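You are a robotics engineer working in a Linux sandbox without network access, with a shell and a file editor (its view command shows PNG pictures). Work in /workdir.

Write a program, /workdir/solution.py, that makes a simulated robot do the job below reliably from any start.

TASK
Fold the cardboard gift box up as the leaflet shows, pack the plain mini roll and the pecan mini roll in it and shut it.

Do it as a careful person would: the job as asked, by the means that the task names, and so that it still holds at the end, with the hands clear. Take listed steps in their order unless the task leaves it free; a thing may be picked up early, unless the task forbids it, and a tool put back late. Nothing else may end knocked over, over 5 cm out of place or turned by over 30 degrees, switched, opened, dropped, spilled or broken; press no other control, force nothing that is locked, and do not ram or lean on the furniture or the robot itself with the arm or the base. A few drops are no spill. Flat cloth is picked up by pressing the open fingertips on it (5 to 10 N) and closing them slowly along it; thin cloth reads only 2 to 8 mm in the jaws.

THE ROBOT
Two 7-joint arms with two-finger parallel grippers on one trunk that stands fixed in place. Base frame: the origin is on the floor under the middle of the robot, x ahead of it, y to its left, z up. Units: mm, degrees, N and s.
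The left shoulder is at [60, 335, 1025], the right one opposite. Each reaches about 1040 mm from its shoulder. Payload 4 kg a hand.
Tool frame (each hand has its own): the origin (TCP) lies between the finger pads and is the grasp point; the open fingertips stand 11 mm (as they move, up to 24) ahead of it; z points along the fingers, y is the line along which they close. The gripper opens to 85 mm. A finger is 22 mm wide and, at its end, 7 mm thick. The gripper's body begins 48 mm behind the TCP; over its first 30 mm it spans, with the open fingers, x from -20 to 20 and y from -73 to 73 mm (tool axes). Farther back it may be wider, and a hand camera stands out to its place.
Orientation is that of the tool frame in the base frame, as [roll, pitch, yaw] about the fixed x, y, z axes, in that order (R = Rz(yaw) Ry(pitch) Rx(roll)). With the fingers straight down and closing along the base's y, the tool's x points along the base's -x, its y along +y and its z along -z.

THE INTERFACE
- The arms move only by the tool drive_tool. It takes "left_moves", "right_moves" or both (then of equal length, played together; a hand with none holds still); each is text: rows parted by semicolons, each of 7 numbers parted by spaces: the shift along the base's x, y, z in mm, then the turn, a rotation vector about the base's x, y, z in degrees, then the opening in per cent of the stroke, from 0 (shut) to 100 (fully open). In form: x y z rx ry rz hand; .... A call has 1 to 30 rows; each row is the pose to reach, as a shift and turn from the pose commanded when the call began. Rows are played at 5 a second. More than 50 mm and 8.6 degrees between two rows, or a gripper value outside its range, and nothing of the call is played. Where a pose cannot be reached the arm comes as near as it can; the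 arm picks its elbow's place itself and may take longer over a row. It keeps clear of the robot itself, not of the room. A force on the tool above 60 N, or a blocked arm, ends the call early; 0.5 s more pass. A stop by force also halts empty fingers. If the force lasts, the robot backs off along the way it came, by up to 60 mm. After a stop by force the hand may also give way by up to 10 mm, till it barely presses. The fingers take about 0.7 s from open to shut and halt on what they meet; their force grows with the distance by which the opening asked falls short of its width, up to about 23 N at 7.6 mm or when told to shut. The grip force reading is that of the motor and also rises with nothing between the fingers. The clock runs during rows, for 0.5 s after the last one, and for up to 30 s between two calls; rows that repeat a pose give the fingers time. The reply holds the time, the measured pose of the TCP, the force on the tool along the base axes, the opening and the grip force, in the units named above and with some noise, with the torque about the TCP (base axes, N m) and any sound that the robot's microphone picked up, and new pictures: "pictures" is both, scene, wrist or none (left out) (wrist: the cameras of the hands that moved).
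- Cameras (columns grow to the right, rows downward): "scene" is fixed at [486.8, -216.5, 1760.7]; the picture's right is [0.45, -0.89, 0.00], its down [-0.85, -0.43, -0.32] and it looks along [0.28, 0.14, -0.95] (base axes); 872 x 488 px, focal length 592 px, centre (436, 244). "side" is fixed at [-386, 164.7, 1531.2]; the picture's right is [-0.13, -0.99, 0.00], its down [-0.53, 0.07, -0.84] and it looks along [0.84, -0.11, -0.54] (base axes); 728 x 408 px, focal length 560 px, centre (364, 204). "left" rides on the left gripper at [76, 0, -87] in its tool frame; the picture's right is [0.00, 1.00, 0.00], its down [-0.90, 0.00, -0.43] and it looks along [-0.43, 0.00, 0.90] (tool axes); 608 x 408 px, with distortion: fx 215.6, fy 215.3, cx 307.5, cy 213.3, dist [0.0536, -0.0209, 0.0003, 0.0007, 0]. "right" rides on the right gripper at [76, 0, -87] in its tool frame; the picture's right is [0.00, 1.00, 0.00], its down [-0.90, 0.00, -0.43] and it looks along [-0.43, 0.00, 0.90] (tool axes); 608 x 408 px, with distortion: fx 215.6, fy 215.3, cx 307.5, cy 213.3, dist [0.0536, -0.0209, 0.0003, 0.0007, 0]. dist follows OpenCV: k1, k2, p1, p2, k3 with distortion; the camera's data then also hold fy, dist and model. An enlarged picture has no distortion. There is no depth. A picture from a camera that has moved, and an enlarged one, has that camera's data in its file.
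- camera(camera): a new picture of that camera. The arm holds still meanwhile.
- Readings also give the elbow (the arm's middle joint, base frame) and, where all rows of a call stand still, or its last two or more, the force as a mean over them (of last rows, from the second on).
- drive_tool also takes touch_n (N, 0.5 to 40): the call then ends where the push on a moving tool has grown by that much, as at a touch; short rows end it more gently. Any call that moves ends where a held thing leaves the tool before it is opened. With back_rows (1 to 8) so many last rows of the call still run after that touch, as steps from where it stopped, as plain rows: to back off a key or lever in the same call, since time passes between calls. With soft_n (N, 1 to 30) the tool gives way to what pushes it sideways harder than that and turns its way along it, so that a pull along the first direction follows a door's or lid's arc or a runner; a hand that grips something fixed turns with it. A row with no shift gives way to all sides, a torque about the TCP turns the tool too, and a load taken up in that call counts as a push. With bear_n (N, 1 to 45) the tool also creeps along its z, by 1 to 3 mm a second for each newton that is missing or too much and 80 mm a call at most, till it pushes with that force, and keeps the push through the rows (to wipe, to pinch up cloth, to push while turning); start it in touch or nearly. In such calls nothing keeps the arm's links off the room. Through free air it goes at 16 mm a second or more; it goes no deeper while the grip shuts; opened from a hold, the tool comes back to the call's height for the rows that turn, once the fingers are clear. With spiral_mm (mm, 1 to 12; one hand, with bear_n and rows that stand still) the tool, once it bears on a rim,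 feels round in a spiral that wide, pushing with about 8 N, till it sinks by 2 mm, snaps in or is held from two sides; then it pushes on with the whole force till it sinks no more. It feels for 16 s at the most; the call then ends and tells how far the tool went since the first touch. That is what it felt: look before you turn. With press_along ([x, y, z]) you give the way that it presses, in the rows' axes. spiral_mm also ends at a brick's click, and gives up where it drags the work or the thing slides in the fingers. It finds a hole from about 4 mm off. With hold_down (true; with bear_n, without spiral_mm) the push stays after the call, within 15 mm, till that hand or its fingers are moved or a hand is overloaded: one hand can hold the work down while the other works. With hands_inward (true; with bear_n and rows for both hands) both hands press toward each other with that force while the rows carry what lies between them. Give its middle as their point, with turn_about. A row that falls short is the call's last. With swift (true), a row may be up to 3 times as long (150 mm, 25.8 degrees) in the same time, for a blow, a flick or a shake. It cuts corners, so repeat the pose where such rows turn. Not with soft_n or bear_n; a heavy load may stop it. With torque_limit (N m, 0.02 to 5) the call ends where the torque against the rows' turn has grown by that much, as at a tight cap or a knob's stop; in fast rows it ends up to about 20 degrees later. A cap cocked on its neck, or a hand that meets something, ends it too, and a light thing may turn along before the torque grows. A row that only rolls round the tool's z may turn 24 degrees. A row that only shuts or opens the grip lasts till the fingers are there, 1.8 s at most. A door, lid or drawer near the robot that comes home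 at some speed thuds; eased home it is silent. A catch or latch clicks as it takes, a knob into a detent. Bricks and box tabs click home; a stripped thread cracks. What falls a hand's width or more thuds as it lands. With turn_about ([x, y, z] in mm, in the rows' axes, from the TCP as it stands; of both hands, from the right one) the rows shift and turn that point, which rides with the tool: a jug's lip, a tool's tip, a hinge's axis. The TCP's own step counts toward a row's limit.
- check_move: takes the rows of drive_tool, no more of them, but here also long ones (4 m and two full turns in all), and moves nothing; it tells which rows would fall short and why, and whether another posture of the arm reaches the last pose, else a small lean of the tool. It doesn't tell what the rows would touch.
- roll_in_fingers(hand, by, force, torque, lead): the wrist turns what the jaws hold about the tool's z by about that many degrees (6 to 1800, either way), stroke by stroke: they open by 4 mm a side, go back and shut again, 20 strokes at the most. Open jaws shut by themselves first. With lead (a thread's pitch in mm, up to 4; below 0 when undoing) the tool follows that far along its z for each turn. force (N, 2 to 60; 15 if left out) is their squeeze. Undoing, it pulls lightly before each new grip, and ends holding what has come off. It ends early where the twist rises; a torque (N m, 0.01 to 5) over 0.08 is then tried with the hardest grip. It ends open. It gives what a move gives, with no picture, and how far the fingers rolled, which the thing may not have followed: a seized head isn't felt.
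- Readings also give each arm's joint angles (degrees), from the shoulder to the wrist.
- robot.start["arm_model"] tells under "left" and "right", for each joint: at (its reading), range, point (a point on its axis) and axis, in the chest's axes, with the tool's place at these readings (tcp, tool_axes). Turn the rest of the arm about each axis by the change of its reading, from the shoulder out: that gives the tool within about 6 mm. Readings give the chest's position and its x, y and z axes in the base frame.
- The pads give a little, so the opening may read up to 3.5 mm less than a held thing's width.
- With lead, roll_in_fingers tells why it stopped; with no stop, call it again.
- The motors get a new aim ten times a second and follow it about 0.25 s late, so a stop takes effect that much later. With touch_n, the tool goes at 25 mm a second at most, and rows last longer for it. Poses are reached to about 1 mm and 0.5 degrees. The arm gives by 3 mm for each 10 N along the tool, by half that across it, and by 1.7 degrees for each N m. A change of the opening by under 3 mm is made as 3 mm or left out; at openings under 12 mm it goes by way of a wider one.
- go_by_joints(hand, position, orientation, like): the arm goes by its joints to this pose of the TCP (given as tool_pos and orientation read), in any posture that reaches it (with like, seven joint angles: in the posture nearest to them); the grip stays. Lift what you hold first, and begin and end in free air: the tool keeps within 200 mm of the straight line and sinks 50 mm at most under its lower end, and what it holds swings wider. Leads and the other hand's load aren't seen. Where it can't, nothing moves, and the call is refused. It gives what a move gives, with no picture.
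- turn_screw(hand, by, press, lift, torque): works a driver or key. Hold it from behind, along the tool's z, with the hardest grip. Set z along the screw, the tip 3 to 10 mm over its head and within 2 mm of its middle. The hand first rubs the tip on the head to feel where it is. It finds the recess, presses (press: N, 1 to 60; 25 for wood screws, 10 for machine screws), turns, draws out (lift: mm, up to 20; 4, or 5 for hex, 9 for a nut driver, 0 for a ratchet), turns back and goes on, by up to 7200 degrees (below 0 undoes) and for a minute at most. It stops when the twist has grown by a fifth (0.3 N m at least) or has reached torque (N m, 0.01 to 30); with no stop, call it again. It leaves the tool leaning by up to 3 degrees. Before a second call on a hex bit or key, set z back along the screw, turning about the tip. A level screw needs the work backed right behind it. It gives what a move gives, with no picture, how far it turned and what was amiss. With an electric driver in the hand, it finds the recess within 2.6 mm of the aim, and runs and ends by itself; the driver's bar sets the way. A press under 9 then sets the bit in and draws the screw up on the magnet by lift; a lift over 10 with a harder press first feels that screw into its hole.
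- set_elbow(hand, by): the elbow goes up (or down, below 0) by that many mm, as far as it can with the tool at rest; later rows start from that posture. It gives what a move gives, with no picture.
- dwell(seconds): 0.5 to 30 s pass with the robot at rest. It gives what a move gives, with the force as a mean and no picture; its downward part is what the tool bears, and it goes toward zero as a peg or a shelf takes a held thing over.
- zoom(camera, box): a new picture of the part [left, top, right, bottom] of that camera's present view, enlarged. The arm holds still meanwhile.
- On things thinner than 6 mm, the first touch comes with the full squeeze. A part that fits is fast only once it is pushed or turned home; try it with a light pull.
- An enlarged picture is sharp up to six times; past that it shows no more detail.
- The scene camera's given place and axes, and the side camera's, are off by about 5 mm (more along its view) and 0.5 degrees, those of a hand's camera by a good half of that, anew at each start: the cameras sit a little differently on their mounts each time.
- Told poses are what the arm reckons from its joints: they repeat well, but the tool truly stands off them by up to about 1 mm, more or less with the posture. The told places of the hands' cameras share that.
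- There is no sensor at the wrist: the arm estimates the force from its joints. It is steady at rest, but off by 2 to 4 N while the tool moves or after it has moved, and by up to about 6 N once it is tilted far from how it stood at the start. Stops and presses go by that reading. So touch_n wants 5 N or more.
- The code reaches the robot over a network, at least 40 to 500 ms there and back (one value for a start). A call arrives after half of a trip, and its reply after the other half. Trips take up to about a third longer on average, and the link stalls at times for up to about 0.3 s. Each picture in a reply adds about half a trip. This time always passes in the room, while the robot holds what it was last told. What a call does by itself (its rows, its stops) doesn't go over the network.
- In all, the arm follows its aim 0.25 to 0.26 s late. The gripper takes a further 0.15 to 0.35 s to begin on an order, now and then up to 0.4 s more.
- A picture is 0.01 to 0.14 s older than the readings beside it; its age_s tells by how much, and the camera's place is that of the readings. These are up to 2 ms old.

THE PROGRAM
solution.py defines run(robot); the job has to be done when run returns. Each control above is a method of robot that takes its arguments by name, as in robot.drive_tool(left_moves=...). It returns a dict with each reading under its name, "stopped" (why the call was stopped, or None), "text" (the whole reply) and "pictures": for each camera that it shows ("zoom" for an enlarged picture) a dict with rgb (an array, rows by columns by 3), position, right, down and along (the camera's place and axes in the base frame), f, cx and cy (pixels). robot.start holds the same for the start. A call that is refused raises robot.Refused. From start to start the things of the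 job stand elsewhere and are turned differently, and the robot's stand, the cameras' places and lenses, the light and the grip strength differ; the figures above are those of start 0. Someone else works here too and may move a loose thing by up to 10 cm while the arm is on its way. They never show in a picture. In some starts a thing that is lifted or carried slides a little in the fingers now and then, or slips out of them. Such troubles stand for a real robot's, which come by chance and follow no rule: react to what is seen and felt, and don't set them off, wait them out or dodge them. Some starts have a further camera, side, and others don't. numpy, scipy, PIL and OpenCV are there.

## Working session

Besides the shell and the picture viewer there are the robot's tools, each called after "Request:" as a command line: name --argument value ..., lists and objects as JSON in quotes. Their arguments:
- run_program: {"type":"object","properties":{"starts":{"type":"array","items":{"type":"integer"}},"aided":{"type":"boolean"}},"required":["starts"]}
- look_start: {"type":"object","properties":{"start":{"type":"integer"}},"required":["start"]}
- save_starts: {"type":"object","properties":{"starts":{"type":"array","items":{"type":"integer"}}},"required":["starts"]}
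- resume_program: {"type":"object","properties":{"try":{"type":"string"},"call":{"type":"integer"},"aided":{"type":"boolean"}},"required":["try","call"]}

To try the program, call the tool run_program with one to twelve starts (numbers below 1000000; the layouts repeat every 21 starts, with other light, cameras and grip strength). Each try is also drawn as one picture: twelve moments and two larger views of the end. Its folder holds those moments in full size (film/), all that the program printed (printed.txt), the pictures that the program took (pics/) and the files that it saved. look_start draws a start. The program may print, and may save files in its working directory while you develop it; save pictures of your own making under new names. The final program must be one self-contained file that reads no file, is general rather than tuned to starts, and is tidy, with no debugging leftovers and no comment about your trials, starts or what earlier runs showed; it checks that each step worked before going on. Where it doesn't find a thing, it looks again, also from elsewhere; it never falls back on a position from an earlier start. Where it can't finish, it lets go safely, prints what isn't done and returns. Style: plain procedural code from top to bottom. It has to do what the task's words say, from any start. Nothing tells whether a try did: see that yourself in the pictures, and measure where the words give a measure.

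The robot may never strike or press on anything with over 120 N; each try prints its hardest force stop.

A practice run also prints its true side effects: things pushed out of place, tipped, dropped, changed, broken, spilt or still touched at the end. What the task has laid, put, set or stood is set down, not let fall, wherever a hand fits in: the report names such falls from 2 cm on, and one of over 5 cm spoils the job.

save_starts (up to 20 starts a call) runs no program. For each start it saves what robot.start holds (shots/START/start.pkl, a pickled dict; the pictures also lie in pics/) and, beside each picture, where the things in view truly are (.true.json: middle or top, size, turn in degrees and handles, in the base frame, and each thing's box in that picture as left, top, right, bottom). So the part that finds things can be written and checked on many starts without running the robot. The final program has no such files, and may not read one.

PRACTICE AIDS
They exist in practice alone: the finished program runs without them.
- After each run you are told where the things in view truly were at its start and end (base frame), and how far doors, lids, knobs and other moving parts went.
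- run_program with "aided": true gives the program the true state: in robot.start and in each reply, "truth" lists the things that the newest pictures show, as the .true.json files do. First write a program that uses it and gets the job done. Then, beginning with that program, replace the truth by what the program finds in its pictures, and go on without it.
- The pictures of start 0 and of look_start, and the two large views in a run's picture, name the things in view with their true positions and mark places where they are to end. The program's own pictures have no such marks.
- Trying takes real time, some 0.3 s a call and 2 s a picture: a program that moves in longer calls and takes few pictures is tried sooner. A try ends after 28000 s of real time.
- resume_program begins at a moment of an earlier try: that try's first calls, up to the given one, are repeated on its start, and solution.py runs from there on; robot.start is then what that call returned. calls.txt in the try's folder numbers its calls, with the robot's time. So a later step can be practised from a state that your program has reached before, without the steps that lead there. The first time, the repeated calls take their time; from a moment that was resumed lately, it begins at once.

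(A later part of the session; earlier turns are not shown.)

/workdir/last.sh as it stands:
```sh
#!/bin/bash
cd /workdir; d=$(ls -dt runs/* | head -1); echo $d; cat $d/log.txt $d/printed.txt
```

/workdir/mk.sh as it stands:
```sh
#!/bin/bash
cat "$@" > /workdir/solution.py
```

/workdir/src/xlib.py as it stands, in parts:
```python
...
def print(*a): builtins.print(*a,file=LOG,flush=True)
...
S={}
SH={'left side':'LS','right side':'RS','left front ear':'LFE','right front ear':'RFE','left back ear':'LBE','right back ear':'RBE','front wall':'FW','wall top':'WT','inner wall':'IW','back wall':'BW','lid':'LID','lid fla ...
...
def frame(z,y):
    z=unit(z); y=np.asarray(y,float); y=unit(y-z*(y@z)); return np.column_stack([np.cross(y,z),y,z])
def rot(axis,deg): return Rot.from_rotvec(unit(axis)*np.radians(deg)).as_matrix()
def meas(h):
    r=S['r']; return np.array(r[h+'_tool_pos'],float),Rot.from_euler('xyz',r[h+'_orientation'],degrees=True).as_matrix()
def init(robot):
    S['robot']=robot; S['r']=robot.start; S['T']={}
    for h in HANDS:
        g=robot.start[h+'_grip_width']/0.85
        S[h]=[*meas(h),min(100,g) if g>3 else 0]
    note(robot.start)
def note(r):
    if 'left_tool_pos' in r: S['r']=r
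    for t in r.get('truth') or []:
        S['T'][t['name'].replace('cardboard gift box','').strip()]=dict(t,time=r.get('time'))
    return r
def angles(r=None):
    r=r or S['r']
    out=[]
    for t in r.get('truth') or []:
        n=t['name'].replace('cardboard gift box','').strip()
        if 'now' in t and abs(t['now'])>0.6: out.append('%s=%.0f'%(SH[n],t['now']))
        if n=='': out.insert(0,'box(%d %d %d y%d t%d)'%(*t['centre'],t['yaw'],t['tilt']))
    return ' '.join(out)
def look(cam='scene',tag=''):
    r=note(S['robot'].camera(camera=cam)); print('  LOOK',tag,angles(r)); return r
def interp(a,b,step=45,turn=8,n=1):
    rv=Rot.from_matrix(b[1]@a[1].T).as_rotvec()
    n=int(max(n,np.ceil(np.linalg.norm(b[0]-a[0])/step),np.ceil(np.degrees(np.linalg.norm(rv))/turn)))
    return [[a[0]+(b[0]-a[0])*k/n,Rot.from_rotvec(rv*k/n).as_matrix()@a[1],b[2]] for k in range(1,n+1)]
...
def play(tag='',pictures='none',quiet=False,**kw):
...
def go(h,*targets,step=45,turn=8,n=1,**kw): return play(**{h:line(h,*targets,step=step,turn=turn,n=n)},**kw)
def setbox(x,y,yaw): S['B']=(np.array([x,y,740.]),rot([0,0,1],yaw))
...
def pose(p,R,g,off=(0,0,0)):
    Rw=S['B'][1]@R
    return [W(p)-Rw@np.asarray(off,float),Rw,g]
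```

```bash
/workdir/last.sh
```

```text
runs/009_start16
near t=16.7 | l tcp[ 49.  -46.3  29. ] err[-0.1 -1.  -4.7] F[-2.9  0.8  5.1] w0.0 gf32.1   box(567 213 741 y-130 t0)
touch t=17.9 | l tcp[ 50.5 -46.7  29.1] err[-1.4 -1.8 15.4] F[0.2 0.7 1.1] w0.0 gf32.0 stopped in row 3 (left hand): the force on the tool changed by as much as w  box(567 213 741 y-130 t0)
hold t=19.1 | l tcp[ 50.1 -46.8  28.7] err[-1.2 -1.5  5.6] F[ 0.6 -0.7 12.5] w0.0 gf32.3   box(567 213 741 y-130 t0)
down t=22.7 | r tcp[144.4  29.7  26.6] err[-0.5 -0.1  3.6] F[3.4 1.9 8.2] w0.0 gf25.2   box(567 213 741 y-130 t0)
press t=24.1 | r tcp[137.1  29.7  26.7] err[-0.6 -0.2  3.7] F[3.9 0.6 6.9] w0.0 gf31.2   box(567 213 741 y-130 t0)
a5 t=25.3 | r tcp[135.   29.1  27.9] err[-1.1  0.2 -0.1] F[ 0.9 -0.5 -0.1] w0.0 gf25.5   box(567 213 741 y-130 t0)
a10 t=26.5 | r tcp[133.1  29.4  32. ] err[-1.3 -0.5 -0.3] F[ 1.  -0.4  0.7] w0.0 gf25.0   box(568 213 741 y-130 t0)
a15 t=27.9 | r tcp[129.8  29.5  36.5] err[-0.9 -0.2  0.2] F[9.8 2.  1.7] w0.0 gf25.7   box(569 214 741 y-130 t0)
a20 t=30.0 | r tcp[120.5  30.5  42.8] err[3.9 3.6 2.7] F[4.8 1.4 4.6] w0.0 gf25.2   box(567 212 741 y-130 t0)
off t=31.4 | r tcp[137.9  29.1  48.1] err[-0.4  0.9  2.9] F[-2.9  0.9  5.7] w0.0 gf24.6   box(567 212 741 y-130 t0)
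box(567 212 741 y-130 t0)
down t=40.3 | r tcp[144.5  29.8  26.5] err[-0.5 -0.3  3.5] F[3.9 0.3 6.7] w0.0 gf26.1   box(567 212 741 y-130 t0)
press t=41.7 | r tcp[137.3  29.6  26.7] err[-0.8 -0.3  3.7] F[3.2 1.7 8.3] w0.0 gf32.0   box(567 212 741 y-130 t0)
a5 t=43.0 | r tcp[135.3  29.5  27.7] err[-1.  -0.3 -0.3] F[-0.5  0.1  0.7] w0.0 gf25.8   box(567 212 741 y-130 t0)
a10 t=44.2 | r tcp[131.9  30.2  32.8] err[ 0.1 -0.2  0.5] F[2.7 1.4 1.9] w0.0 gf25.9   box(567 212 741 y-130 t0)
a15 t=45.4 | r tcp[129.5  30.3  37.1] err[-0.1 -0.6  0.8] F[10.1  2.7  2.7] w0.0 gf25.0   box(569 214 741 y-130 t0)
a20 t=46.7 | r tcp[122.3  30.1  43.4] err[2.4 2.5 3.3] F[0.3 1.9 3.3] w0.0 gf25.2   box(569 213 741 y-130 t0)
a25 t=47.7 | r tcp[124.   29.8  43.9] err[-1.3 -1.2  0.3] F[1.1 0.7 5. ] w0.0 gf25.4  ['right hand out of reach, approached as far as the arm can: row 2 (row 2: joint 4 at its end (1 is at the shoulder); short by 4.0 mm and 4.0 degrees)'] box(569 213 741 y-130 t0)
a30 t=48.7 | r tcp[124.   29.8  43.9] err[-3.9 -4.  -2.9] F[1.2 0.8 5. ] w0.0 gf26.0  ['right hand out of reach, approached as far as the arm can: row 2 (row 2: joint 4 at its end (1 is at the shoulder); short by 4.0 mm and 3.0 degrees)'] box(569 213 741 y-130 t0)
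a35 t=49.7 | r tcp[124.5  29.7  44. ] err[-7.  -7.2 -5.6] F[1.1 1.  5. ] w0.0 gf25.6  ['right hand out of reach, approached as far as the arm can: row 2 (row 2: joint 4 at its end (1 is at the shoulder); short by 4.0 mm and 3.0 degrees)'] box(569 213 741 y-130 t0)
off t=50.9 | r tcp[139.2  29.1  49.2] err[-10.1  -9.9  -8.6] F[-2.1 -0.7  4. ] w0.0 gf25.3   box(569 213 741 y-130 t0)
box(569 213 741 y-130 t0)
```

```bash
cd /workdir; cat > my/map.py <<'E'
import pickle,numpy as np,cv2
k=0.27
X,Y=np.meshgrid(1400-np.arange(int(1400*k))/k,750-np.arange(int(1600*k))/k*1.0,indexing='ij')
Y=Y-0
outs=[]
for s in range(21):
    cam=pickle.load(open(f'shots/{s}/start.pkl','rb'))['pictures']['scene']
    Q=np.stack([X,Y,X*0+742],-1)-cam['position'];z=Q@cam['along']
    x=Q@cam['right']/z*cam['f']+cam['cx']-0.5;y=Q@cam['down']/z*cam['f']+cam['cy']-0.5
    o=cv2.remap(cam['rgb'][...,::-1].copy(),x.astype('f4'),y.astype('f4'),cv2.INTER_AREA)
    o=cv2.convertScaleAbs(o,alpha=1.4)
    px=lambda x,y:(int((750-y)*k),int((1400-x)*k))
    for sg in(1,-1): cv2.circle(o,px(60,335*sg),int(730*k),(0,255,0),1); cv2.circle(o,px(60,335*sg),3,(0,255,0),-1)
    for x in range(200,1400,200):
        for y in range(-800,800,200): cv2.drawMarker(o,px(x,y),(0,0,255) if y else (0,255,255),0,4)
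    cv2.putText(o,str(s),(5,25),0,0.8,(0,0,255),2)
    outs.append(o)
outs+= [outs[0]*0]*4
cv2.imwrite('my/map.png',np.vstack([np.hstack(outs[i*5:i*5+5]) for i in range(5)])[:, :])
E
python3 my/map.py
```

```text
(no output)
```

View /workdir/my/map.png

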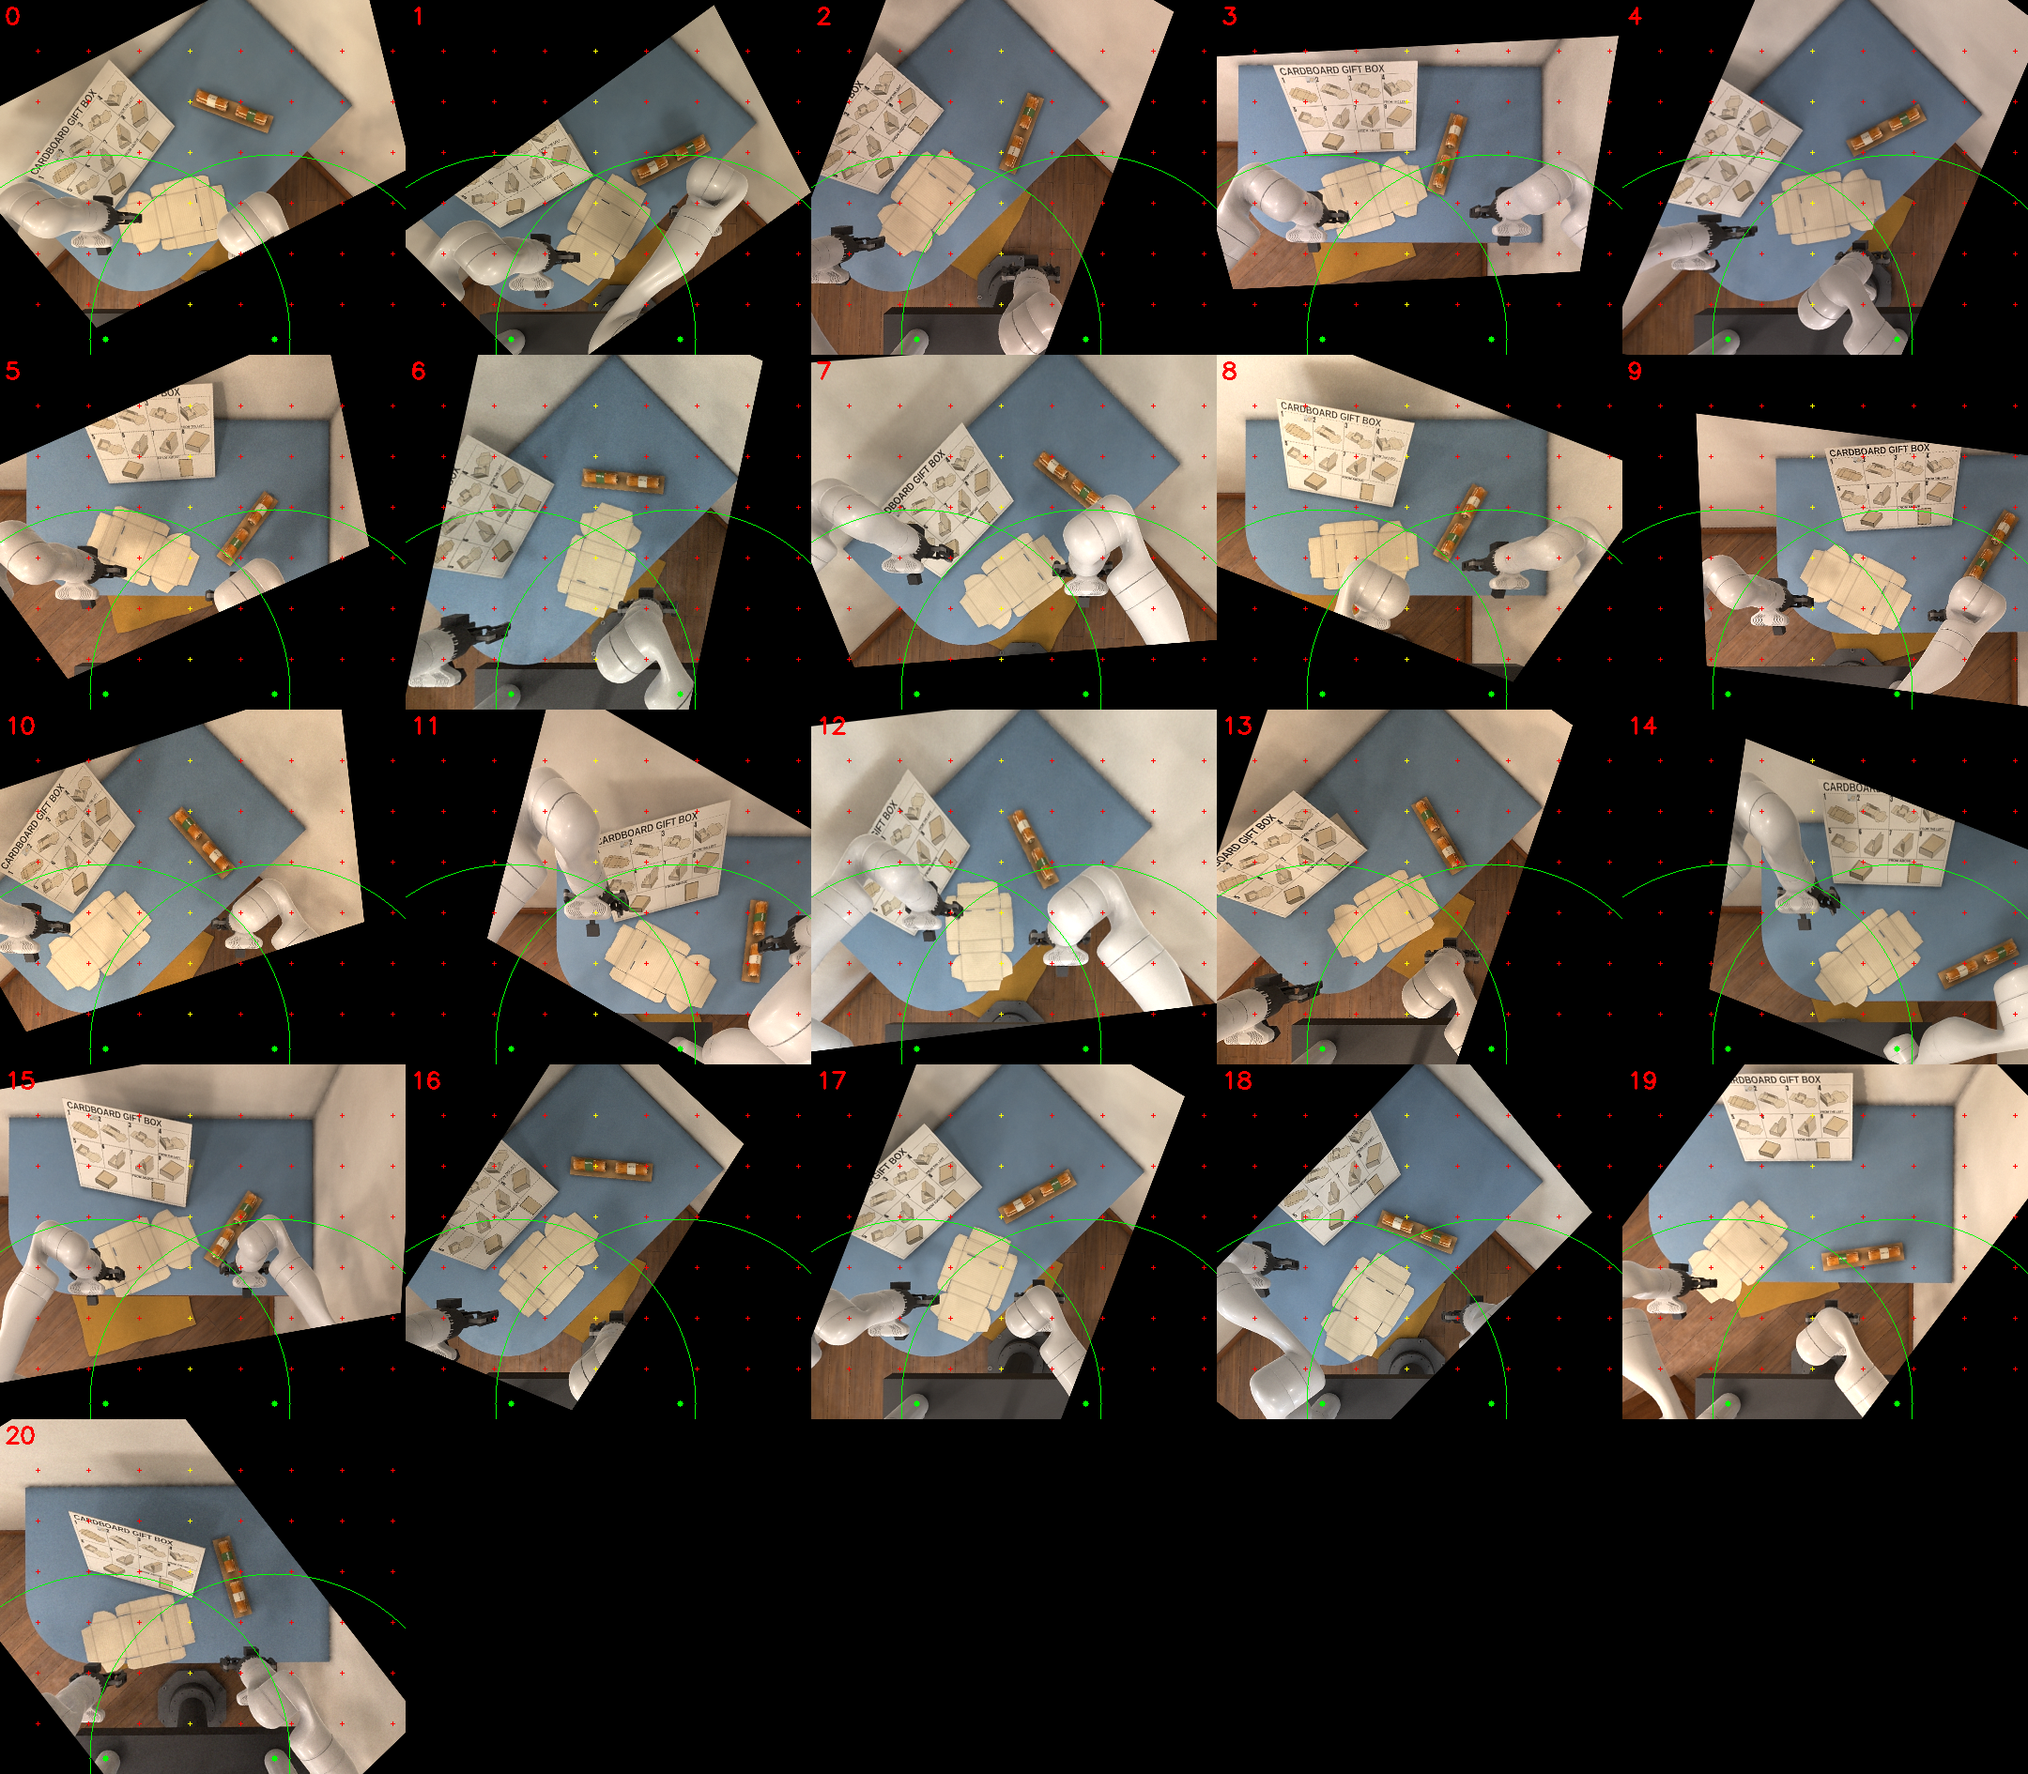

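```bash
cd /workdir; python3 -c "
import pickle
for s in range(21):
    d=pickle.load(open(f'shots/{s}/start.pkl','rb'))
    print(s,*[[round(x) for x in d[k]] for k in('left_joint angles','left_elbow','right_joint angles','right_elbow')],d['left_orientation'][2],d['right_orientation'][2])
"
cat >> src/xlib.py <<'E'
def tipz(g):
    # how far the fingertips stand ahead of the TCP at an opening of g mm
    return float(np.interp(g,[0,20,40,60,70,85],[24.3,23.9,22.0,18.3,15.8,11.0]))
def sync(h): S[h][:2]=meas(h)
E
cat > src/e6.py <<'E'
def run(robot):
    init(robot); setbox(560.77,26.17,11.6+180)   # work on the near side as +u
    h='right'
    go('left',[S['left'][0]+[-50,200,50],None,None],quiet=True)
    w=66
    R0=frame([0,0,-1],[1,0,0])
    if (S['B'][1]@R0)[:,0]@S[h][1][:,0]<0: R0=frame([0,0,-1],[-1,0,0])
    sg=R0[0,1]
    tilt=-np.degrees(np.arctan(3/(w+3)))
    def P(a,w,dz,uA=71):
        return pose([uA,0,3+dz],rot([0,-1,0],a)@R0,w/0.85,(0,-sg*w/2,tipz(w)))
    go(h,P(tilt,w,80),tag='hover')
    go(h,P(tilt,w,6),tag='near')
    go(h,P(tilt,w,-6),step=2,touch_n=6,tag='touch')
    go(h,P(tilt,w,-5),n=3,tag='press')
    for ww in (63,60,57,54):
        go(h,P(tilt,ww,-5),n=4,tag='w%d'%ww)
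    for a in (0,4,8,12,16,20,25,30):
        go(h,P(a,ww,-5),n=3,tag='a%d'%a)
    look(); look('right')
    go(h,P(a,70,10),n=3,tag='off')
    note(robot.dwell(seconds=3)); print(angles())
E
./mk.sh src/xlib.py src/e6.py
```

```text
0 [0, 32, -36, 78, 19, 76, 144] [280, 336, 1383] [-22, 30, -60, 80, 26, 84, 143] [250, -415, 1391] 180.0 180.0
1 [33, 18, -15, 83, 4, 80, 132] [171, 265, 1425] [40, 29, 66, 91, -27, 78, -150] [226, -204, 1390] -180.0 -180.0
2 [38, 34, 72, 90, -32, 80, -143] [254, 191, 1371] [11, 20, -27, 78, 9, 84, 142] [203, -308, 1420] -180.0 180.0
3 [-19, 29, -50, 88, 23, 74, 146] [246, 402, 1395] [-26, 35, -57, 88, 30, 73, 145] [269, -441, 1373] 179.9 180.0
4 [4, 36, -39, 74, 22, 77, 138] [307, 321, 1366] [-40, 40, -83, 93, 40, 84, 134] [253, -509, 1354] 180.0 -180.0
5 [-23, 35, -68, 80, 33, 86, 137] [275, 433, 1371] [-1, 19, -39, 82, 12, 83, 142] [194, -340, 1424] 179.9 180.0
6 [-2, 15, -34, 86, 8, 82, 148] [166, 340, 1432] [-30, 32, -70, 81, 30, 87, 141] [246, -447, 1384] -180.0 180.0
7 [2, 32, -35, 76, 18, 78, 144] [279, 331, 1384] [-39, 30, -75, 84, 29, 88, 145] [212, -466, 1393] -180.0 -179.9
8 [-2, 13, -30, 88, 7, 80, 152] [151, 340, 1436] [-7, 33, -43, 83, 23, 72, 141] [284, -364, 1379] 180.0 180.0
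9 [46, 24, -4, 82, 2, 74, 131] [184, 212, 1409] [-13, 3, 20, 108, -1, 70, -147] [79, -341, 1445] 179.9 180.0
10 [8, 22, 26, 86, -10, 74, -161] [223, 314, 1413] [0, 35, -40, 78, 22, 76, 140] [296, -339, 1373] -179.9 180.0
11 [48, 38, 4, 46, -2, 96, 135] [236, 143, 1358] [-26, 17, 16, 97, -5, 66, -136] [171, -390, 1426] -180.0 180.0
12 [-1, 32, -36, 80, 19, 74, 144] [279, 340, 1384] [-15, 19, -53, 87, 15, 82, 142] [186, -372, 1424] -179.8 -179.9
13 [0, 13, -27, 89, 6, 79, 152] [149, 336, 1436] [-23, 34, -64, 85, 31, 80, 138] [270, -430, 1376] -179.9 -180.0
14 [51, 38, 10, 50, -6, 92, 137] [227, 130, 1355] [-59, 25, 20, 83, -9, 73, -100] [148, -486, 1405] -180.0 -180.0
15 [-22, 24, -50, 82, 18, 82, 152] [213, 398, 1411] [-8, 31, -45, 79, 22, 79, 143] [270, -369, 1387] 180.0 180.0
16 [139, -47, 81, 88, 46, 98, 126] [295, 519, 1318] [6, 21, -34, 83, 12, 79, 140] [209, -322, 1418] -179.9 -180.0
17 [-14, 34, -54, 82, 27, 78, 139] [280, 393, 1378] [-7, 34, -45, 82, 24, 74, 140] [288, -365, 1377] -180.0 -179.9
18 [25, 43, 66, 76, -39, 84, -142] [329, 216, 1327] [-4, 18, -39, 88, 12, 78, 144] [189, -345, 1425] 179.9 -179.9
19 [37, 35, 61, 84, -30, 79, -155] [260, 190, 1368] [11, 24, -31, 82, 12, 77, 138] [226, -305, 1411] 179.9 179.9
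20 [-32, 35, -69, 92, 33, 76, 139] [253, 464, 1374] [-3, 33, -41, 78, 21, 77, 142] [283, -350, 1381] 179.9 -179.9
```

Request:
run_program --starts '[0]' --aided true

```text
start 0: the program ran to its end; ended at 30 s after 21 calls; force stops 0; side effects: none; picture: runs/010_start0/film.png
truly, at the start (base frame, mm): cardboard gift box middle [561.0, 26.0, 741.0], turned 12.0 degrees; plain mini roll middle [990.0, -88.0, 767.0], turned -110.0 degrees; cardboard gift box inside top [560.0, 28.0, 743.0], turned 12.0 degrees; pecan mini roll middle [934.0, -237.0, 767.0], turned -110.0 degrees; cardboard gift box lid middle [527.0, 190.0, 741.0], turned to -0.0 degrees (shut 90.0, open 0.0); cardboard gift box back wall middle [543.0, 111.0, 741.0], turned to -0.0 degrees (shut 90.0, open 0.0); cardboard gift box left lid wing middle [431.0, 173.0, 741.0], turned to 0.0 degrees (shut 90.0, open 0.0); cardboard gift box left back ear middle [437.0, 88.0, 741.0], turned to 0.0 degrees (shut 90.0, open 0.0); cardboard gift box lid flap middle [512.0, 265.0, 741.0], turned to 0.0 degrees (shut 90.0, open 0.0); cardboard gift box right lid wing middle [622.0, 213.0, 741.0], turned to 0.0 degrees (shut 90.0, open 0.0); cardboard gift box right back ear middle [650.0, 132.0, 741.0], turned to 0.0 degrees (shut 90.0, open 0.0); cardboard gift box left side middle [454.0, 4.0, 741.0], turned to 0.0 degrees (shut 90.0, open 0.0); cardboard gift box right side middle [667.0, 48.0, 741.0], turned to 0.0 degrees (shut 90.0, open 0.0); cardboard gift box front wall middle [578.0, -58.0, 741.0], turned to -0.0 degrees (shut 90.0, open 0.0); leaflet middle [790.0, 267.0, 873.0], turned -37.0 degrees; cardboard gift box left front ear middle [472.0, -81.0, 741.0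], turned to -0.0 degrees (shut 90.0, open 0.0)
truly, at the end (base frame, mm): cardboard gift box middle [562.0, 26.0, 741.0], turned 12.0 degrees; plain mini roll middle [990.0, -88.0, 767.0], turned -110.0 degrees; cardboard gift box inside top [562.0, 27.0, 743.0], turned 12.0 degrees; pecan mini roll middle [934.0, -237.0, 767.0], turned -110.0 degrees; cardboard gift box left side middle [456.0, 4.0, 742.0], turned to 0.1 degrees (shut 90.0, open 0.0); cardboard gift box left back ear middle [439.0, 88.0, 742.0], turned to 0.1 degrees (shut 90.0, open 0.0); cardboard gift box left front ear middle [473.0, -82.0, 742.0], turned to 0.0 degrees (shut 90.0, open 0.0); cardboard gift box back wall middle [545.0, 110.0, 742.0], turned to 0.0 degrees (shut 90.0, open 0.0); cardboard gift box front wall middle [579.0, -59.0, 742.0], turned to 0.0 degrees (shut 90.0, open 0.0); cardboard gift box wall top middle [585.0, -86.0, 742.0], turned to -0.0 degrees (shut 90.0, open 0.0); cardboard gift box left lid wing middle [433.0, 173.0, 742.0], turned to 0.0 degrees (shut 90.0, open 0.0); cardboard gift box inner wall middle [591.0, -113.0, 742.0], turned to -0.0 degrees (shut 90.0, open 0.0); cardboard gift box lid middle [529.0, 190.0, 742.0], turned to -0.0 degrees (shut 90.0, open 0.0); cardboard gift box right side middle [669.0, 48.0, 742.0], turned to 0.0 degrees (shut 90.0, open 0.0); cardboard gift box right back ear middle [651.0, 132.0, 742.0], turned to 0.1 degrees (shut 90.0, open 0.0); cardboard gift box right front ear middle [686.0, -38.0, 742.0], turned to -0.0 degrees (shut 90.0, open 0.0)
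truly, parts that move: cardboard gift box lid turns from 90 (shut) to 0 (open) degrees: -0 at the start, -0 to -0 on the way, -0 at the end; cardboard gift box back wall turns from 90 (shut) to 0 (open) degrees: -0 at the start, -0 to -0 on the way, 0 at the end; cardboard gift box left lid wing turns from 90 (shut) to 0 (open) degrees: 0 at the start, 0 to 0 on the way, 0 at the end; cardboard gift box left back ear turns from 90 (shut) to 0 (open) degrees: 0 at the start, 0 to 0.1 on the way, 0.1 at the end; cardboard gift box lid flap turns from 90 (shut) to 0 (open) degrees: 0 at the start, 0 to 0 on the way, 0 at the end; cardboard gift box right lid wing turns from 90 (shut) to 0 (open) degrees: 0 at the start, 0 to 0 on the way, 0 at the end; cardboard gift box right back ear turns from 90 (shut) to 0 (open) degrees: 0 at the start, 0 to 0.1 on the way, 0.1 at the end; cardboard gift box left side turns from 90 (shut) to 0 (open) degrees: 0 at the start, 0 to 10.3 on the way, 0.1 at the end
```

```bash
/workdir/last.sh
```

```text
runs/010_start0
hover t=4.5 | r tcp[105.   -0.1  97.6] err[-0.3  0.1 -0.8] F[0.6 1.9 0.6] w66.5 gf0.0   box(561 26 741 y12 t0)
near t=5.5 | r tcp[104.2   0.1  24.1] err[ 0.5 -0.  -0.3] F[-0.6  0.5  1.7] w66.5 gf0.1   box(561 26 741 y12 t0)
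touch t=7.3 | r tcp[104.1   0.2  18.8] err[ 0.6 -0.1  6.4] F[-0.5 -1.   2.8] w66.5 gf0.2 stopped in row 6 (right hand): the force on the tool changed by as much as   box(561 26 741 y12 t0)
press t=8.5 | r tcp[104.7   0.3  18.3] err[ 0.1 -0.3  4.9] F[-0.1  0.6 10.3] w67.6 gf3.2   box(562 27 741 y12 t0)
w63 t=10.3 | r tcp[104.1   0.   19.1] err[-0.8 -0.2  4.9] F[ 3.4  2.5 11.3] w65.0 gf4.3   box(561 27 741 y12 t0)
w60 t=11.9 | r tcp[103.7  -0.2  19.5] err[-1.9 -0.2  4.5] F[ 4.8  2.1 12. ] w62.7 gf4.4   box(560 27 741 y12 t0)
w57 t=13.5 | r tcp[102.2  -0.5  20.4] err[-1.9  0.1  4.8] F[ 4.   1.7 10.3] w59.7 gf7.4   box(562 27 741 y12 t0)
w54 t=15.1 | r tcp[99.9 -1.4 21.3] err[-1.4  1.1  5.1] F[ 4.7  0.2 10.7] w55.9 gf6.1   box(566 28 741 y11 t0)
a0 t=16.3 | r tcp[98.3 -1.4 22.1] err[-0.6  1.3  4.7] F[3.1 1.5 8.7] w55.5 gf4.4   box(567 29 741 y12 t0) LS=2
a4 t=17.5 | r tcp[96.5 -1.5 24. ] err[-0.3  1.5  4.8] F[2.4 0.4 8.3] w55.1 gf4.3   box(567 29 741 y12 t0) LS=6
a8 t=18.7 | r tcp[94.9 -1.1 25.9] err[-0.1  1.1  4.9] F[1.7 0.8 8.9] w55.1 gf3.8   box(567 29 741 y12 t0) LS=10
a12 t=20.2 | r tcp[91.4 -1.4 28.3] err[1.6 1.8 5.7] F[1.3 1.2 2.7] w53.6 gf0.0 stopped in row 3 (right hand): the held thing left the tool; the commanded   box(568 29 741 y12 t0)
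a16 t=21.4 | r tcp[88.2 -1.1 28.2] err[3.2 1.7 4.1] F[-1.7 -0.2  7.8] w54.7 gf1.6   box(567 28 741 y12 t0)
a20 t=22.6 | r tcp[87.4  0.3 27.4] err[2.3 0.2 1.9] F[-1.4 -0.   5.8] w55.1 gf1.4   box(563 26 741 y11 t0)
a25 t=23.8 | r tcp[85.7  0.7 27.5] err[ 1.7 -0.3  0.5] F[-0.6  1.1  3.7] w55.5 gf0.9   box(561 25 741 y11 t0)
a30 t=25.0 | r tcp[83.4  0.7 29.1] err[ 1.4 -0.4  0.8] F[-0.5  0.8  4.5] w55.1 gf0.2   box(561 25 741 y11 t0)
  LOOK  box(561 25 741 y11 t0)
  LOOK  box(561 25 741 y11 t0)
off t=26.5 | r tcp[93.   1.  43.3] err[ 0.6 -0.9 -0.9] F[-0.1 -0.3 -0.7] w70.3 gf0.0   box(562 26 741 y12 t0)
box(562 26 741 y12 t0)
```

```bash
cd /workdir; cat > src/e6.py <<'E'
def run(robot):
    init(robot); setbox(560.77,26.17,11.6+180)   # work on the near side as +u
    h='right'
    go('left',[S['left'][0]+[-50,200,50],None,None],quiet=True)
    w=56
    R0=frame([0,0,-1],[1,0,0])
    if (S['B'][1]@R0)[:,0]@S[h][1][:,0]<0: R0=frame([0,0,-1],[-1,0,0])
    sg=R0[0,1]
    tilt=-np.degrees(np.arctan(3/(w+6)))
    def P(a,w,dz,uA,g=None):
        return pose([uA,0,3+dz],rot([0,-1,0],a)@R0,(g or w)/0.85,(0,-sg*(w/2+6),tipz(w)))
    uA=133.3+2.5-w-6
    go(h,P(tilt,w,80,uA),tag='hover')
    go(h,P(tilt,w,6,uA),tag='near')
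    go(h,P(tilt,w,-6,uA),step=2,touch_n=6,tag='touch')
    go(h,P(tilt,w,-8,uA),n=3,tag='press')
    uA+=1.2; w-=2.5
    for g in (52,49):
        go(h,P(tilt,w,-8,uA,g),n=4,tag='w%d'%g)
    for a in (0,4,8,12,16,20,25,30,35,40):
        go(h,P(a,w,-8,uA,g),n=3,tag='a%d'%a)
    look(); look('right')
    go(h,P(a,w,0,uA,65),n=4,tag='open')
    go(h,P(a,w,50,uA,65),n=3,tag='off')
    note(robot.dwell(seconds=3)); print(angles())
    note(robot.dwell(seconds=20)); print(angles())
E
./mk.sh src/xlib.py src/e6.py
```

```text
(no output)
```

Request:
run_program --starts '[0]' --aided true

```text
start 0: the program ran to its end; ended at 52 s after 23 calls; force stops 0; side effects: none; picture: runs/011_start0/film.png
truly, at the start (base frame, mm): cardboard gift box middle [561.0, 26.0, 741.0], turned 12.0 degrees; plain mini roll middle [990.0, -88.0, 767.0], turned -110.0 degrees; cardboard gift box inside top [560.0, 28.0, 743.0], turned 12.0 degrees; pecan mini roll middle [934.0, -237.0, 767.0], turned -110.0 degrees; cardboard gift box lid middle [527.0, 190.0, 741.0], turned to -0.0 degrees (shut 90.0, open 0.0); cardboard gift box back wall middle [543.0, 111.0, 741.0], turned to -0.0 degrees (shut 90.0, open 0.0); cardboard gift box left lid wing middle [431.0, 173.0, 741.0], turned to 0.0 degrees (shut 90.0, open 0.0); cardboard gift box left back ear middle [437.0, 88.0, 741.0], turned to 0.0 degrees (shut 90.0, open 0.0); cardboard gift box lid flap middle [512.0, 265.0, 741.0], turned to 0.0 degrees (shut 90.0, open 0.0); cardboard gift box right lid wing middle [622.0, 213.0, 741.0], turned to 0.0 degrees (shut 90.0, open 0.0); cardboard gift box right back ear middle [650.0, 132.0, 741.0], turned to 0.0 degrees (shut 90.0, open 0.0); cardboard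 gift box left side middle [454.0, 4.0, 741.0], turned to 0.0 degrees (shut 90.0, open 0.0); cardboard gift box right side middle [667.0, 48.0, 741.0], turned to 0.0 degrees (shut 90.0, open 0.0); cardboard gift box front wall middle [578.0, -58.0, 741.0], turned to -0.0 degrees (shut 90.0, open 0.0); leaflet middle [790.0, 267.0, 873.0], turned -37.0 degrees; cardboard gift box left front ear middle [472.0, -81.0, 741.0], turned to -0.0 degrees (shut 90.0, open 0.0)
truly, at the end (base frame, mm): cardboard gift box middle [563.0, 27.0, 742.0], turned 12.0 degrees; plain mini roll middle [990.0, -88.0, 767.0], turned -110.0 degrees; cardboard gift box inside top [563.0, 29.0, 743.0], turned 12.0 degrees; pecan mini roll middle [934.0, -237.0, 767.0], turned -110.0 degrees; cardboard gift box left side middle [457.0, 4.0, 745.0], turned to 7.3 degrees (shut 90.0, open 0.0); cardboard gift box left back ear middle [439.0, 88.0, 745.0], turned to 0.0 degrees (shut 90.0, open 0.0); cardboard gift box left front ear middle [476.0, -81.0, 745.0], turned to 0.0 degrees (shut 90.0, open 0.0); cardboard gift box back wall middle [545.0, 111.0, 742.0], turned to -0.0 degrees (shut 90.0, open 0.0); cardboard gift box front wall middle [581.0, -57.0, 742.0], turned to 0.0 degrees (shut 90.0, open 0.0); cardboard gift box wall top middle [587.0, -84.0, 742.0], turned to -0.0 degrees (shut 90.0, open 0.0); cardboard gift box inner wall middle [593.0, -111.0, 742.0], turned to -0.0 degrees (shut 90.0, open 0.0); cardboard gift box left lid wing middle [432.0, 173.0, 742.0], turned to 0.0 degrees (shut 90.0, open 0.0); cardboard gift box lid middle [528.0, 191.0, 741.0], turned to 0.0 degrees (shut 90.0, open 0.0); cardboard gift box right side middle [669.0, 50.0, 742.0], turned to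 0.0 degrees (shut 90.0, open 0.0); cardboard gift box right back ear middle [651.0, 134.0, 742.0], turned to 0.1 degrees (shut 90.0, open 0.0); cardboard gift box right front ear middle [688.0, -35.0, 742.0], turned to 0.1 degrees (shut 90.0, open 0.0)
truly, parts that move: cardboard gift box lid turns from 90 (shut) to 0 (open) degrees: -0 at the start, -0 to -0 on the way, 0 at the end; cardboard gift box back wall turns from 90 (shut) to 0 (open) degrees: -0 at the start, -0 to 0.1 on the way, -0 at the end; cardboard gift box left lid wing turns from 90 (shut) to 0 (open) degrees: 0 at the start, 0 to 0 on the way, 0 at the end; cardboard gift box left back ear turns from 90 (shut) to 0 (open) degrees: 0 at the start, 0 to 0 on the way, 0 at the end; cardboard gift box lid flap turns from 90 (shut) to 0 (open) degrees: 0 at the start, 0 to 0 on the way, 0 at the end; cardboard gift box right lid wing turns from 90 (shut) to 0 (open) degrees: 0 at the start, 0 to 0 on the way, 0 at the end; cardboard gift box right back ear turns from 90 (shut) to 0 (open) degrees: 0 at the start, 0 to 0.1 on the way, 0.1 at the end; cardboard gift box left side turns from 90 (shut) to 0 (open) degrees: 0 at the start, 0 to 23.5 on the way, 7.3 at the end
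```

```bash
/workdir/last.sh
```

```text
runs/011_start0
hover t=4.9 | r tcp[108.4  -0.1  99.5] err[ 0.3  0.2 -0.9] F[0.4 0.4 2. ] w56.2 gf0.0   box(561 26 741 y12 t0)
near t=5.9 | r tcp[108.4  -0.3  27.2] err[0.2 0.4 0.8] F[-0.7 -0.6  1.5] w56.2 gf0.1   box(561 26 741 y12 t0)
touch t=7.6 | r tcp[108.5  -0.   21.2] err[0.2 0.1 6.8] F[-0.5 -0.2  2.2] w56.2 gf0.0 stopped in row 5 (right hand): the force on the tool changed by as much as   box(561 26 741 y12 t0)
press t=8.8 | r tcp[108.1  -0.1  20.7] err[0.6 0.2 8.3] F[ 2.3  2.4 16.5] w58.1 gf3.9   box(562 27 741 y12 t0)
w52 t=10.6 | r tcp[109.1   0.   21.3] err[-0.4 -0.1  8.4] F[ 3.   2.8 17.8] w54.7 gf6.1   box(560 26 741 y12 t0)
w49 t=12.4 | r tcp[108.8  -0.2  21.7] err[-0.2  0.2  8.8] F[ 4.1  2.8 18.3] w52.4 gf8.5   box(559 26 741 y12 t0)
a0 t=13.6 | r tcp[107.8  -0.3  22.7] err[-0.1  0.3  8.2] F[ 4.8  1.6 16.6] w52.4 gf8.3   box(559 26 741 y11 t0) LS=2
a4 t=14.8 | r tcp[106.1  -0.4  24.3] err[0.2 0.4 7.6] F[ 5.7  2.3 14.7] w52.4 gf8.1   box(560 27 741 y11 t0) LS=6
a8 t=16.0 | r tcp[104.4  -0.6  26.2] err[0.2 0.7 7.3] F[ 4.7  2.3 13.9] w52.4 gf8.1   box(560 27 741 y11 t0) LS=10
a12 t=17.3 | r tcp[102.5  -0.5  28.1] err[0.4 0.6 7.2] F[ 3.1  1.9 12.7] w51.7 gf6.4   box(560 27 741 y11 t0) LS=15
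a16 t=18.5 | r tcp[100.5  -0.7  29.9] err[0.5 0.9 7.1] F[ 2.2  1.3 12.4] w51.7 gf6.0   box(560 27 741 y11 t0) LS=19
a20 t=19.7 | r tcp[98.5 -0.5 31.2] err[0.5 0.7 6.7] F[ 2.1  0.3 12.6] w51.7 gf6.5   box(560 27 741 y11 t0) LS=24
a25 t=21.7 | r tcp[94.2 -0.5 31. ] err[2.1 0.9 4.5] F[-0.   0.8  2.2] w49.8 gf0.2 stopped in row 3 (right hand): the held thing left the tool; the commanded   box(557 26 741 y11 t0) LS=7
a30 t=22.9 | r tcp[91.6  0.4 30.3] err[2.  0.1 2. ] F[-0.9 -0.5  4.3] w50.5 gf0.6   box(555 25 741 y11 t0) LS=7
a35 t=24.1 | r tcp[89.5  0.5 31.9] err[ 1.2 -0.2  2.1] F[-0.9 -0.8  4.1] w50.2 gf0.5   box(555 25 741 y11 t0) LS=7
a40 t=25.3 | r tcp[85.8  0.7 31.7] err[ 1.9 -0.4  0.7] F[-0.4  0.3  5.6] w50.5 gf0.0   box(555 25 741 y12 t0) LS=7
  LOOK  box(555 25 741 y12 t0) LS=7
  LOOK  box(555 25 741 y12 t0) LS=7
open t=27.0 | r tcp[87.5  0.4 39. ] err[ 0.1 -0.4  0. ] F[ 0.4 -0.2  0.9] w65.7 gf0.1   box(563 27 742 y12 t0) LS=7
off t=28.2 | r tcp[87.3  0.3 88.8] err[ 0.3 -0.3 -0.2] F[0.  0.6 0.6] w65.7 gf0.0   box(563 27 742 y12 t0) LS=7
box(563 27 742 y12 t0) LS=7
box(563 27 742 y12 t0) LS=7
```

```bash
cd /workdir; cat >> src/xlib.py <<'E'
MODEL={'':(0,0),'back wall':(0,61.7),'front wall':(0,-61.6),'left side':(-84,0),'right side':(84,0)}
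def tbox():
    T={t['name'].replace('cardboard gift box','').strip():t for t in S['r']['truth']}
    A=[];B=[]
    for n,m in MODEL.items():
        if n in T: A.append(m); B.append(T[n]['pivot' if n else 'centre'][:2])
    A=np.array(A,float);B=np.array(B,float);A0=A-A.mean(0);B0=B-B.mean(0)
    a=np.degrees(np.arctan2((A0[:,0]*B0[:,1]-A0[:,1]*B0[:,0]).sum(),(A0*B0).sum())) if len(A)>2 else T['']['yaw']
    c=B.mean(0)-rot([0,0,1],a)[:2,:2]@A.mean(0)
    return c[0],c[1],a
def ang(n):
    for t in S['r']['truth']:
        if SH.get(t['name'].replace('cardboard gift box','').strip())==n: return t['now']
def near_flip(h,R):
    F=np.diag([-1.,-1,1])
    return R if (S['B'][1]@R)[:,0]@S[h][1][:,0]>0 else R@F
E
cat > src/e7.py <<'E'
def lift(h,th0,lean,name,quiet=False):
    R0=near_flip(h,frame([0,0,-1],[1,0,0])); sg=R0[0,1]
    t=np.radians(th0)
    edge=84+49.3*np.cos(t)+1.5*np.sin(t)
    uA=74
    w=edge+2.5-uA-6
    tilt=-np.degrees(np.arctan(3/(w+6))) if th0<3 else 0
    def P(a,w,dz,uA,g=None):
        return pose([uA,0,3+dz],rot([0,-1,0],a)@R0,(g or w)/0.85,(0,-sg*(w/2+5),tipz(w)))
    go(h,P(tilt,w,60,uA),quiet=True)
    go(h,P(tilt,w,6,uA),quiet=True)
    go(h,P(tilt,w,-10,uA),step=3,tag='press')
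    uA+=1.2; w-=2.5
    for g in (w-2,w-6):
        go(h,P(tilt,w,-10,uA,g),n=2,tag='w%d'%g)
    for a in np.arange(5,lean+1,5):
        r=go(h,P(a,w,-10-a/8,uA,g),n=3,tag='a%d'%a)
        if r['stopped']: break
    go(h,P(a,w,1,uA,g),n=3,tag='unload')
    go(h,P(a,w,2,uA,w+12),n=3,tag='open')
    go(h,P(0,w,60,uA,w+12),n=3,tag='off')
def bend(h,th0,th1,v=0):
    R0=near_flip(h,frame([0,0,-1],[1,0,0]))
    def P(th,g,d=22):
        Q=rot([0,-1,0],th-90)
        return pose(np.array([84,v,1.5])+Q@[0,0,d],Q@R0,g/0.85,(0,0,24))
    go(h,P(th0,40,70),quiet=True)
    go(h,P(th0,40),quiet=True)
    go(h,P(th0,0),n=5,tag='pinch')
    play(**{h:[P(t,0) for t in np.linspace(th0,th1,int(abs(th1-th0)/4)+2)]},tag='bent%d'%th1)
    play(**{h:[P(t,0) for t in np.linspace(th1,th1-16,5)]},tag='back')
    go(h,P(th1-16,25),n=4,tag='open')
    go(h,P(th1-16,25,70),quiet=True)
def run(robot):
    init(robot)
    h='right'
    go('left',[S['left'][0]+[-50,200,50],None,None],quiet=True)
    def rb():
        x,y,a=tbox(); setbox(x,y,a+180)
    for k in range(3):
        rb(); lift(h,ang('LS'),30,'LS')
        if ang('LS')>45: break
    for th in (90,100,108):
        rb(); bend(h,max(ang('LS'),60),th)
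E
./mk.sh src/xlib.py src/e7.py
```

```text
(no output)
```

Request:
run_program --starts '[0]' --aided true

```text
start 0: the program ran to its end; ended at 99 s after 64 calls; force stops 0; side effects: none; picture: runs/012_start0/film.png
truly, at the start (base frame, mm): cardboard gift box middle [561.0, 26.0, 741.0], turned 12.0 degrees; plain mini roll middle [990.0, -88.0, 767.0], turned -110.0 degrees; cardboard gift box inside top [560.0, 28.0, 743.0], turned 12.0 degrees; pecan mini roll middle [934.0, -237.0, 767.0], turned -110.0 degrees; cardboard gift box lid middle [527.0, 190.0, 741.0], turned to -0.0 degrees (shut 90.0, open 0.0); cardboard gift box back wall middle [543.0, 111.0, 741.0], turned to -0.0 degrees (shut 90.0, open 0.0); cardboard gift box left lid wing middle [431.0, 173.0, 741.0], turned to 0.0 degrees (shut 90.0, open 0.0); cardboard gift box left back ear middle [437.0, 88.0, 741.0], turned to 0.0 degrees (shut 90.0, open 0.0); cardboard gift box lid flap middle [512.0, 265.0, 741.0], turned to 0.0 degrees (shut 90.0, open 0.0); cardboard gift box right lid wing middle [622.0, 213.0, 741.0], turned to 0.0 degrees (shut 90.0, open 0.0); cardboard gift box right back ear middle [650.0, 132.0, 741.0], turned to 0.0 degrees (shut 90.0, open 0.0); cardboard gift box left side middle [454.0, 4.0, 741.0], turned to 0.0 degrees (shut 90.0, open 0.0); cardboard gift box right side middle [667.0, 48.0, 741.0], turned to 0.0 degrees (shut 90.0, open 0.0); cardboard gift box front wall middle [578.0, -58.0, 741.0], turned to -0.0 degrees (shut 90.0, open 0.0); leaflet middle [790.0, 267.0, 873.0], turned -37.0 degrees; cardboard gift box left front ear middle [472.0, -81.0, 741.0], turned to -0.0 degrees (shut 90.0, open 0.0)
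truly, at the end (base frame, mm): cardboard gift box middle [573.0, 31.0, 742.0], turned 12.0 degrees; plain mini roll middle [990.0, -88.0, 767.0], turned -110.0 degrees; cardboard gift box inside top [573.0, 32.0, 743.0], turned 12.0 degrees; pecan mini roll middle [934.0, -237.0, 767.0], turned -110.0 degrees; cardboard gift box left side middle [467.0, 8.0, 748.0], turned to 14.9 degrees (shut 90.0, open 0.0); cardboard gift box left back ear middle [450.0, 92.0, 748.0], turned to 0.1 degrees (shut 90.0, open 0.0); cardboard gift box left front ear middle [486.0, -77.0, 748.0], turned to -0.0 degrees (shut 90.0, open 0.0); cardboard gift box front wall middle [591.0, -54.0, 742.0], turned to 0.0 degrees (shut 90.0, open 0.0); cardboard gift box back wall middle [555.0, 115.0, 741.0], turned to -0.0 degrees (shut 90.0, open 0.0); cardboard gift box wall top middle [597.0, -81.0, 742.0], turned to -0.0 degrees (shut 90.0, open 0.0); cardboard gift box inner wall middle [602.0, -108.0, 742.0], turned to -0.0 degrees (shut 90.0, open 0.0); cardboard gift box left lid wing middle [442.0, 177.0, 742.0], turned to 0.1 degrees (shut 90.0, open 0.0); cardboard gift box lid middle [538.0, 194.0, 742.0], turned to 0.0 degrees (shut 90.0, open 0.0); cardboard gift box right side middle [679.0, 53.0, 742.0], turned to 0.1 degrees (shut 90.0, open 0.0); cardboard gift box right back ear middle [661.0, 137.0, 742.0], turned to 0.0 degrees (shut 90.0, open 0.0); cardboard gift box right front ear middle [697.0, -33.0, 742.0], turned to 0.0 degrees (shut 90.0, open 0.0)
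truly, parts that move: cardboard gift box lid turns from 90 (shut) to 0 (open) degrees: -0 at the start, -0.1 to -0 on the way, 0 at the end; cardboard gift box back wall turns from 90 (shut) to 0 (open) degrees: -0 at the start, -0 to 0.1 on the way, -0 at the end; cardboard gift box left lid wing turns from 90 (shut) to 0 (open) degrees: 0 at the start, 0 to 0.1 on the way, 0.1 at the end; cardboard gift box left back ear turns from 90 (shut) to 0 (open) degrees: 0 at the start, 0 to 0.1 on the way, 0.1 at the end; cardboard gift box lid flap turns from 90 (shut) to 0 (open) degrees: 0 at the start, 0 to 0 on the way, 0 at the end; cardboard gift box right lid wing turns from 90 (shut) to 0 (open) degrees: 0 at the start, 0 to 0 on the way, 0 at the end; cardboard gift box right back ear turns from 90 (shut) to 0 (open) degrees: 0 at the start, 0 to 0 on the way, 0 at the end; cardboard gift box left side turns from 90 (shut) to 0 (open) degrees: 0 at the start, 0 to 43.8 on the way, 14.9 at the end
```

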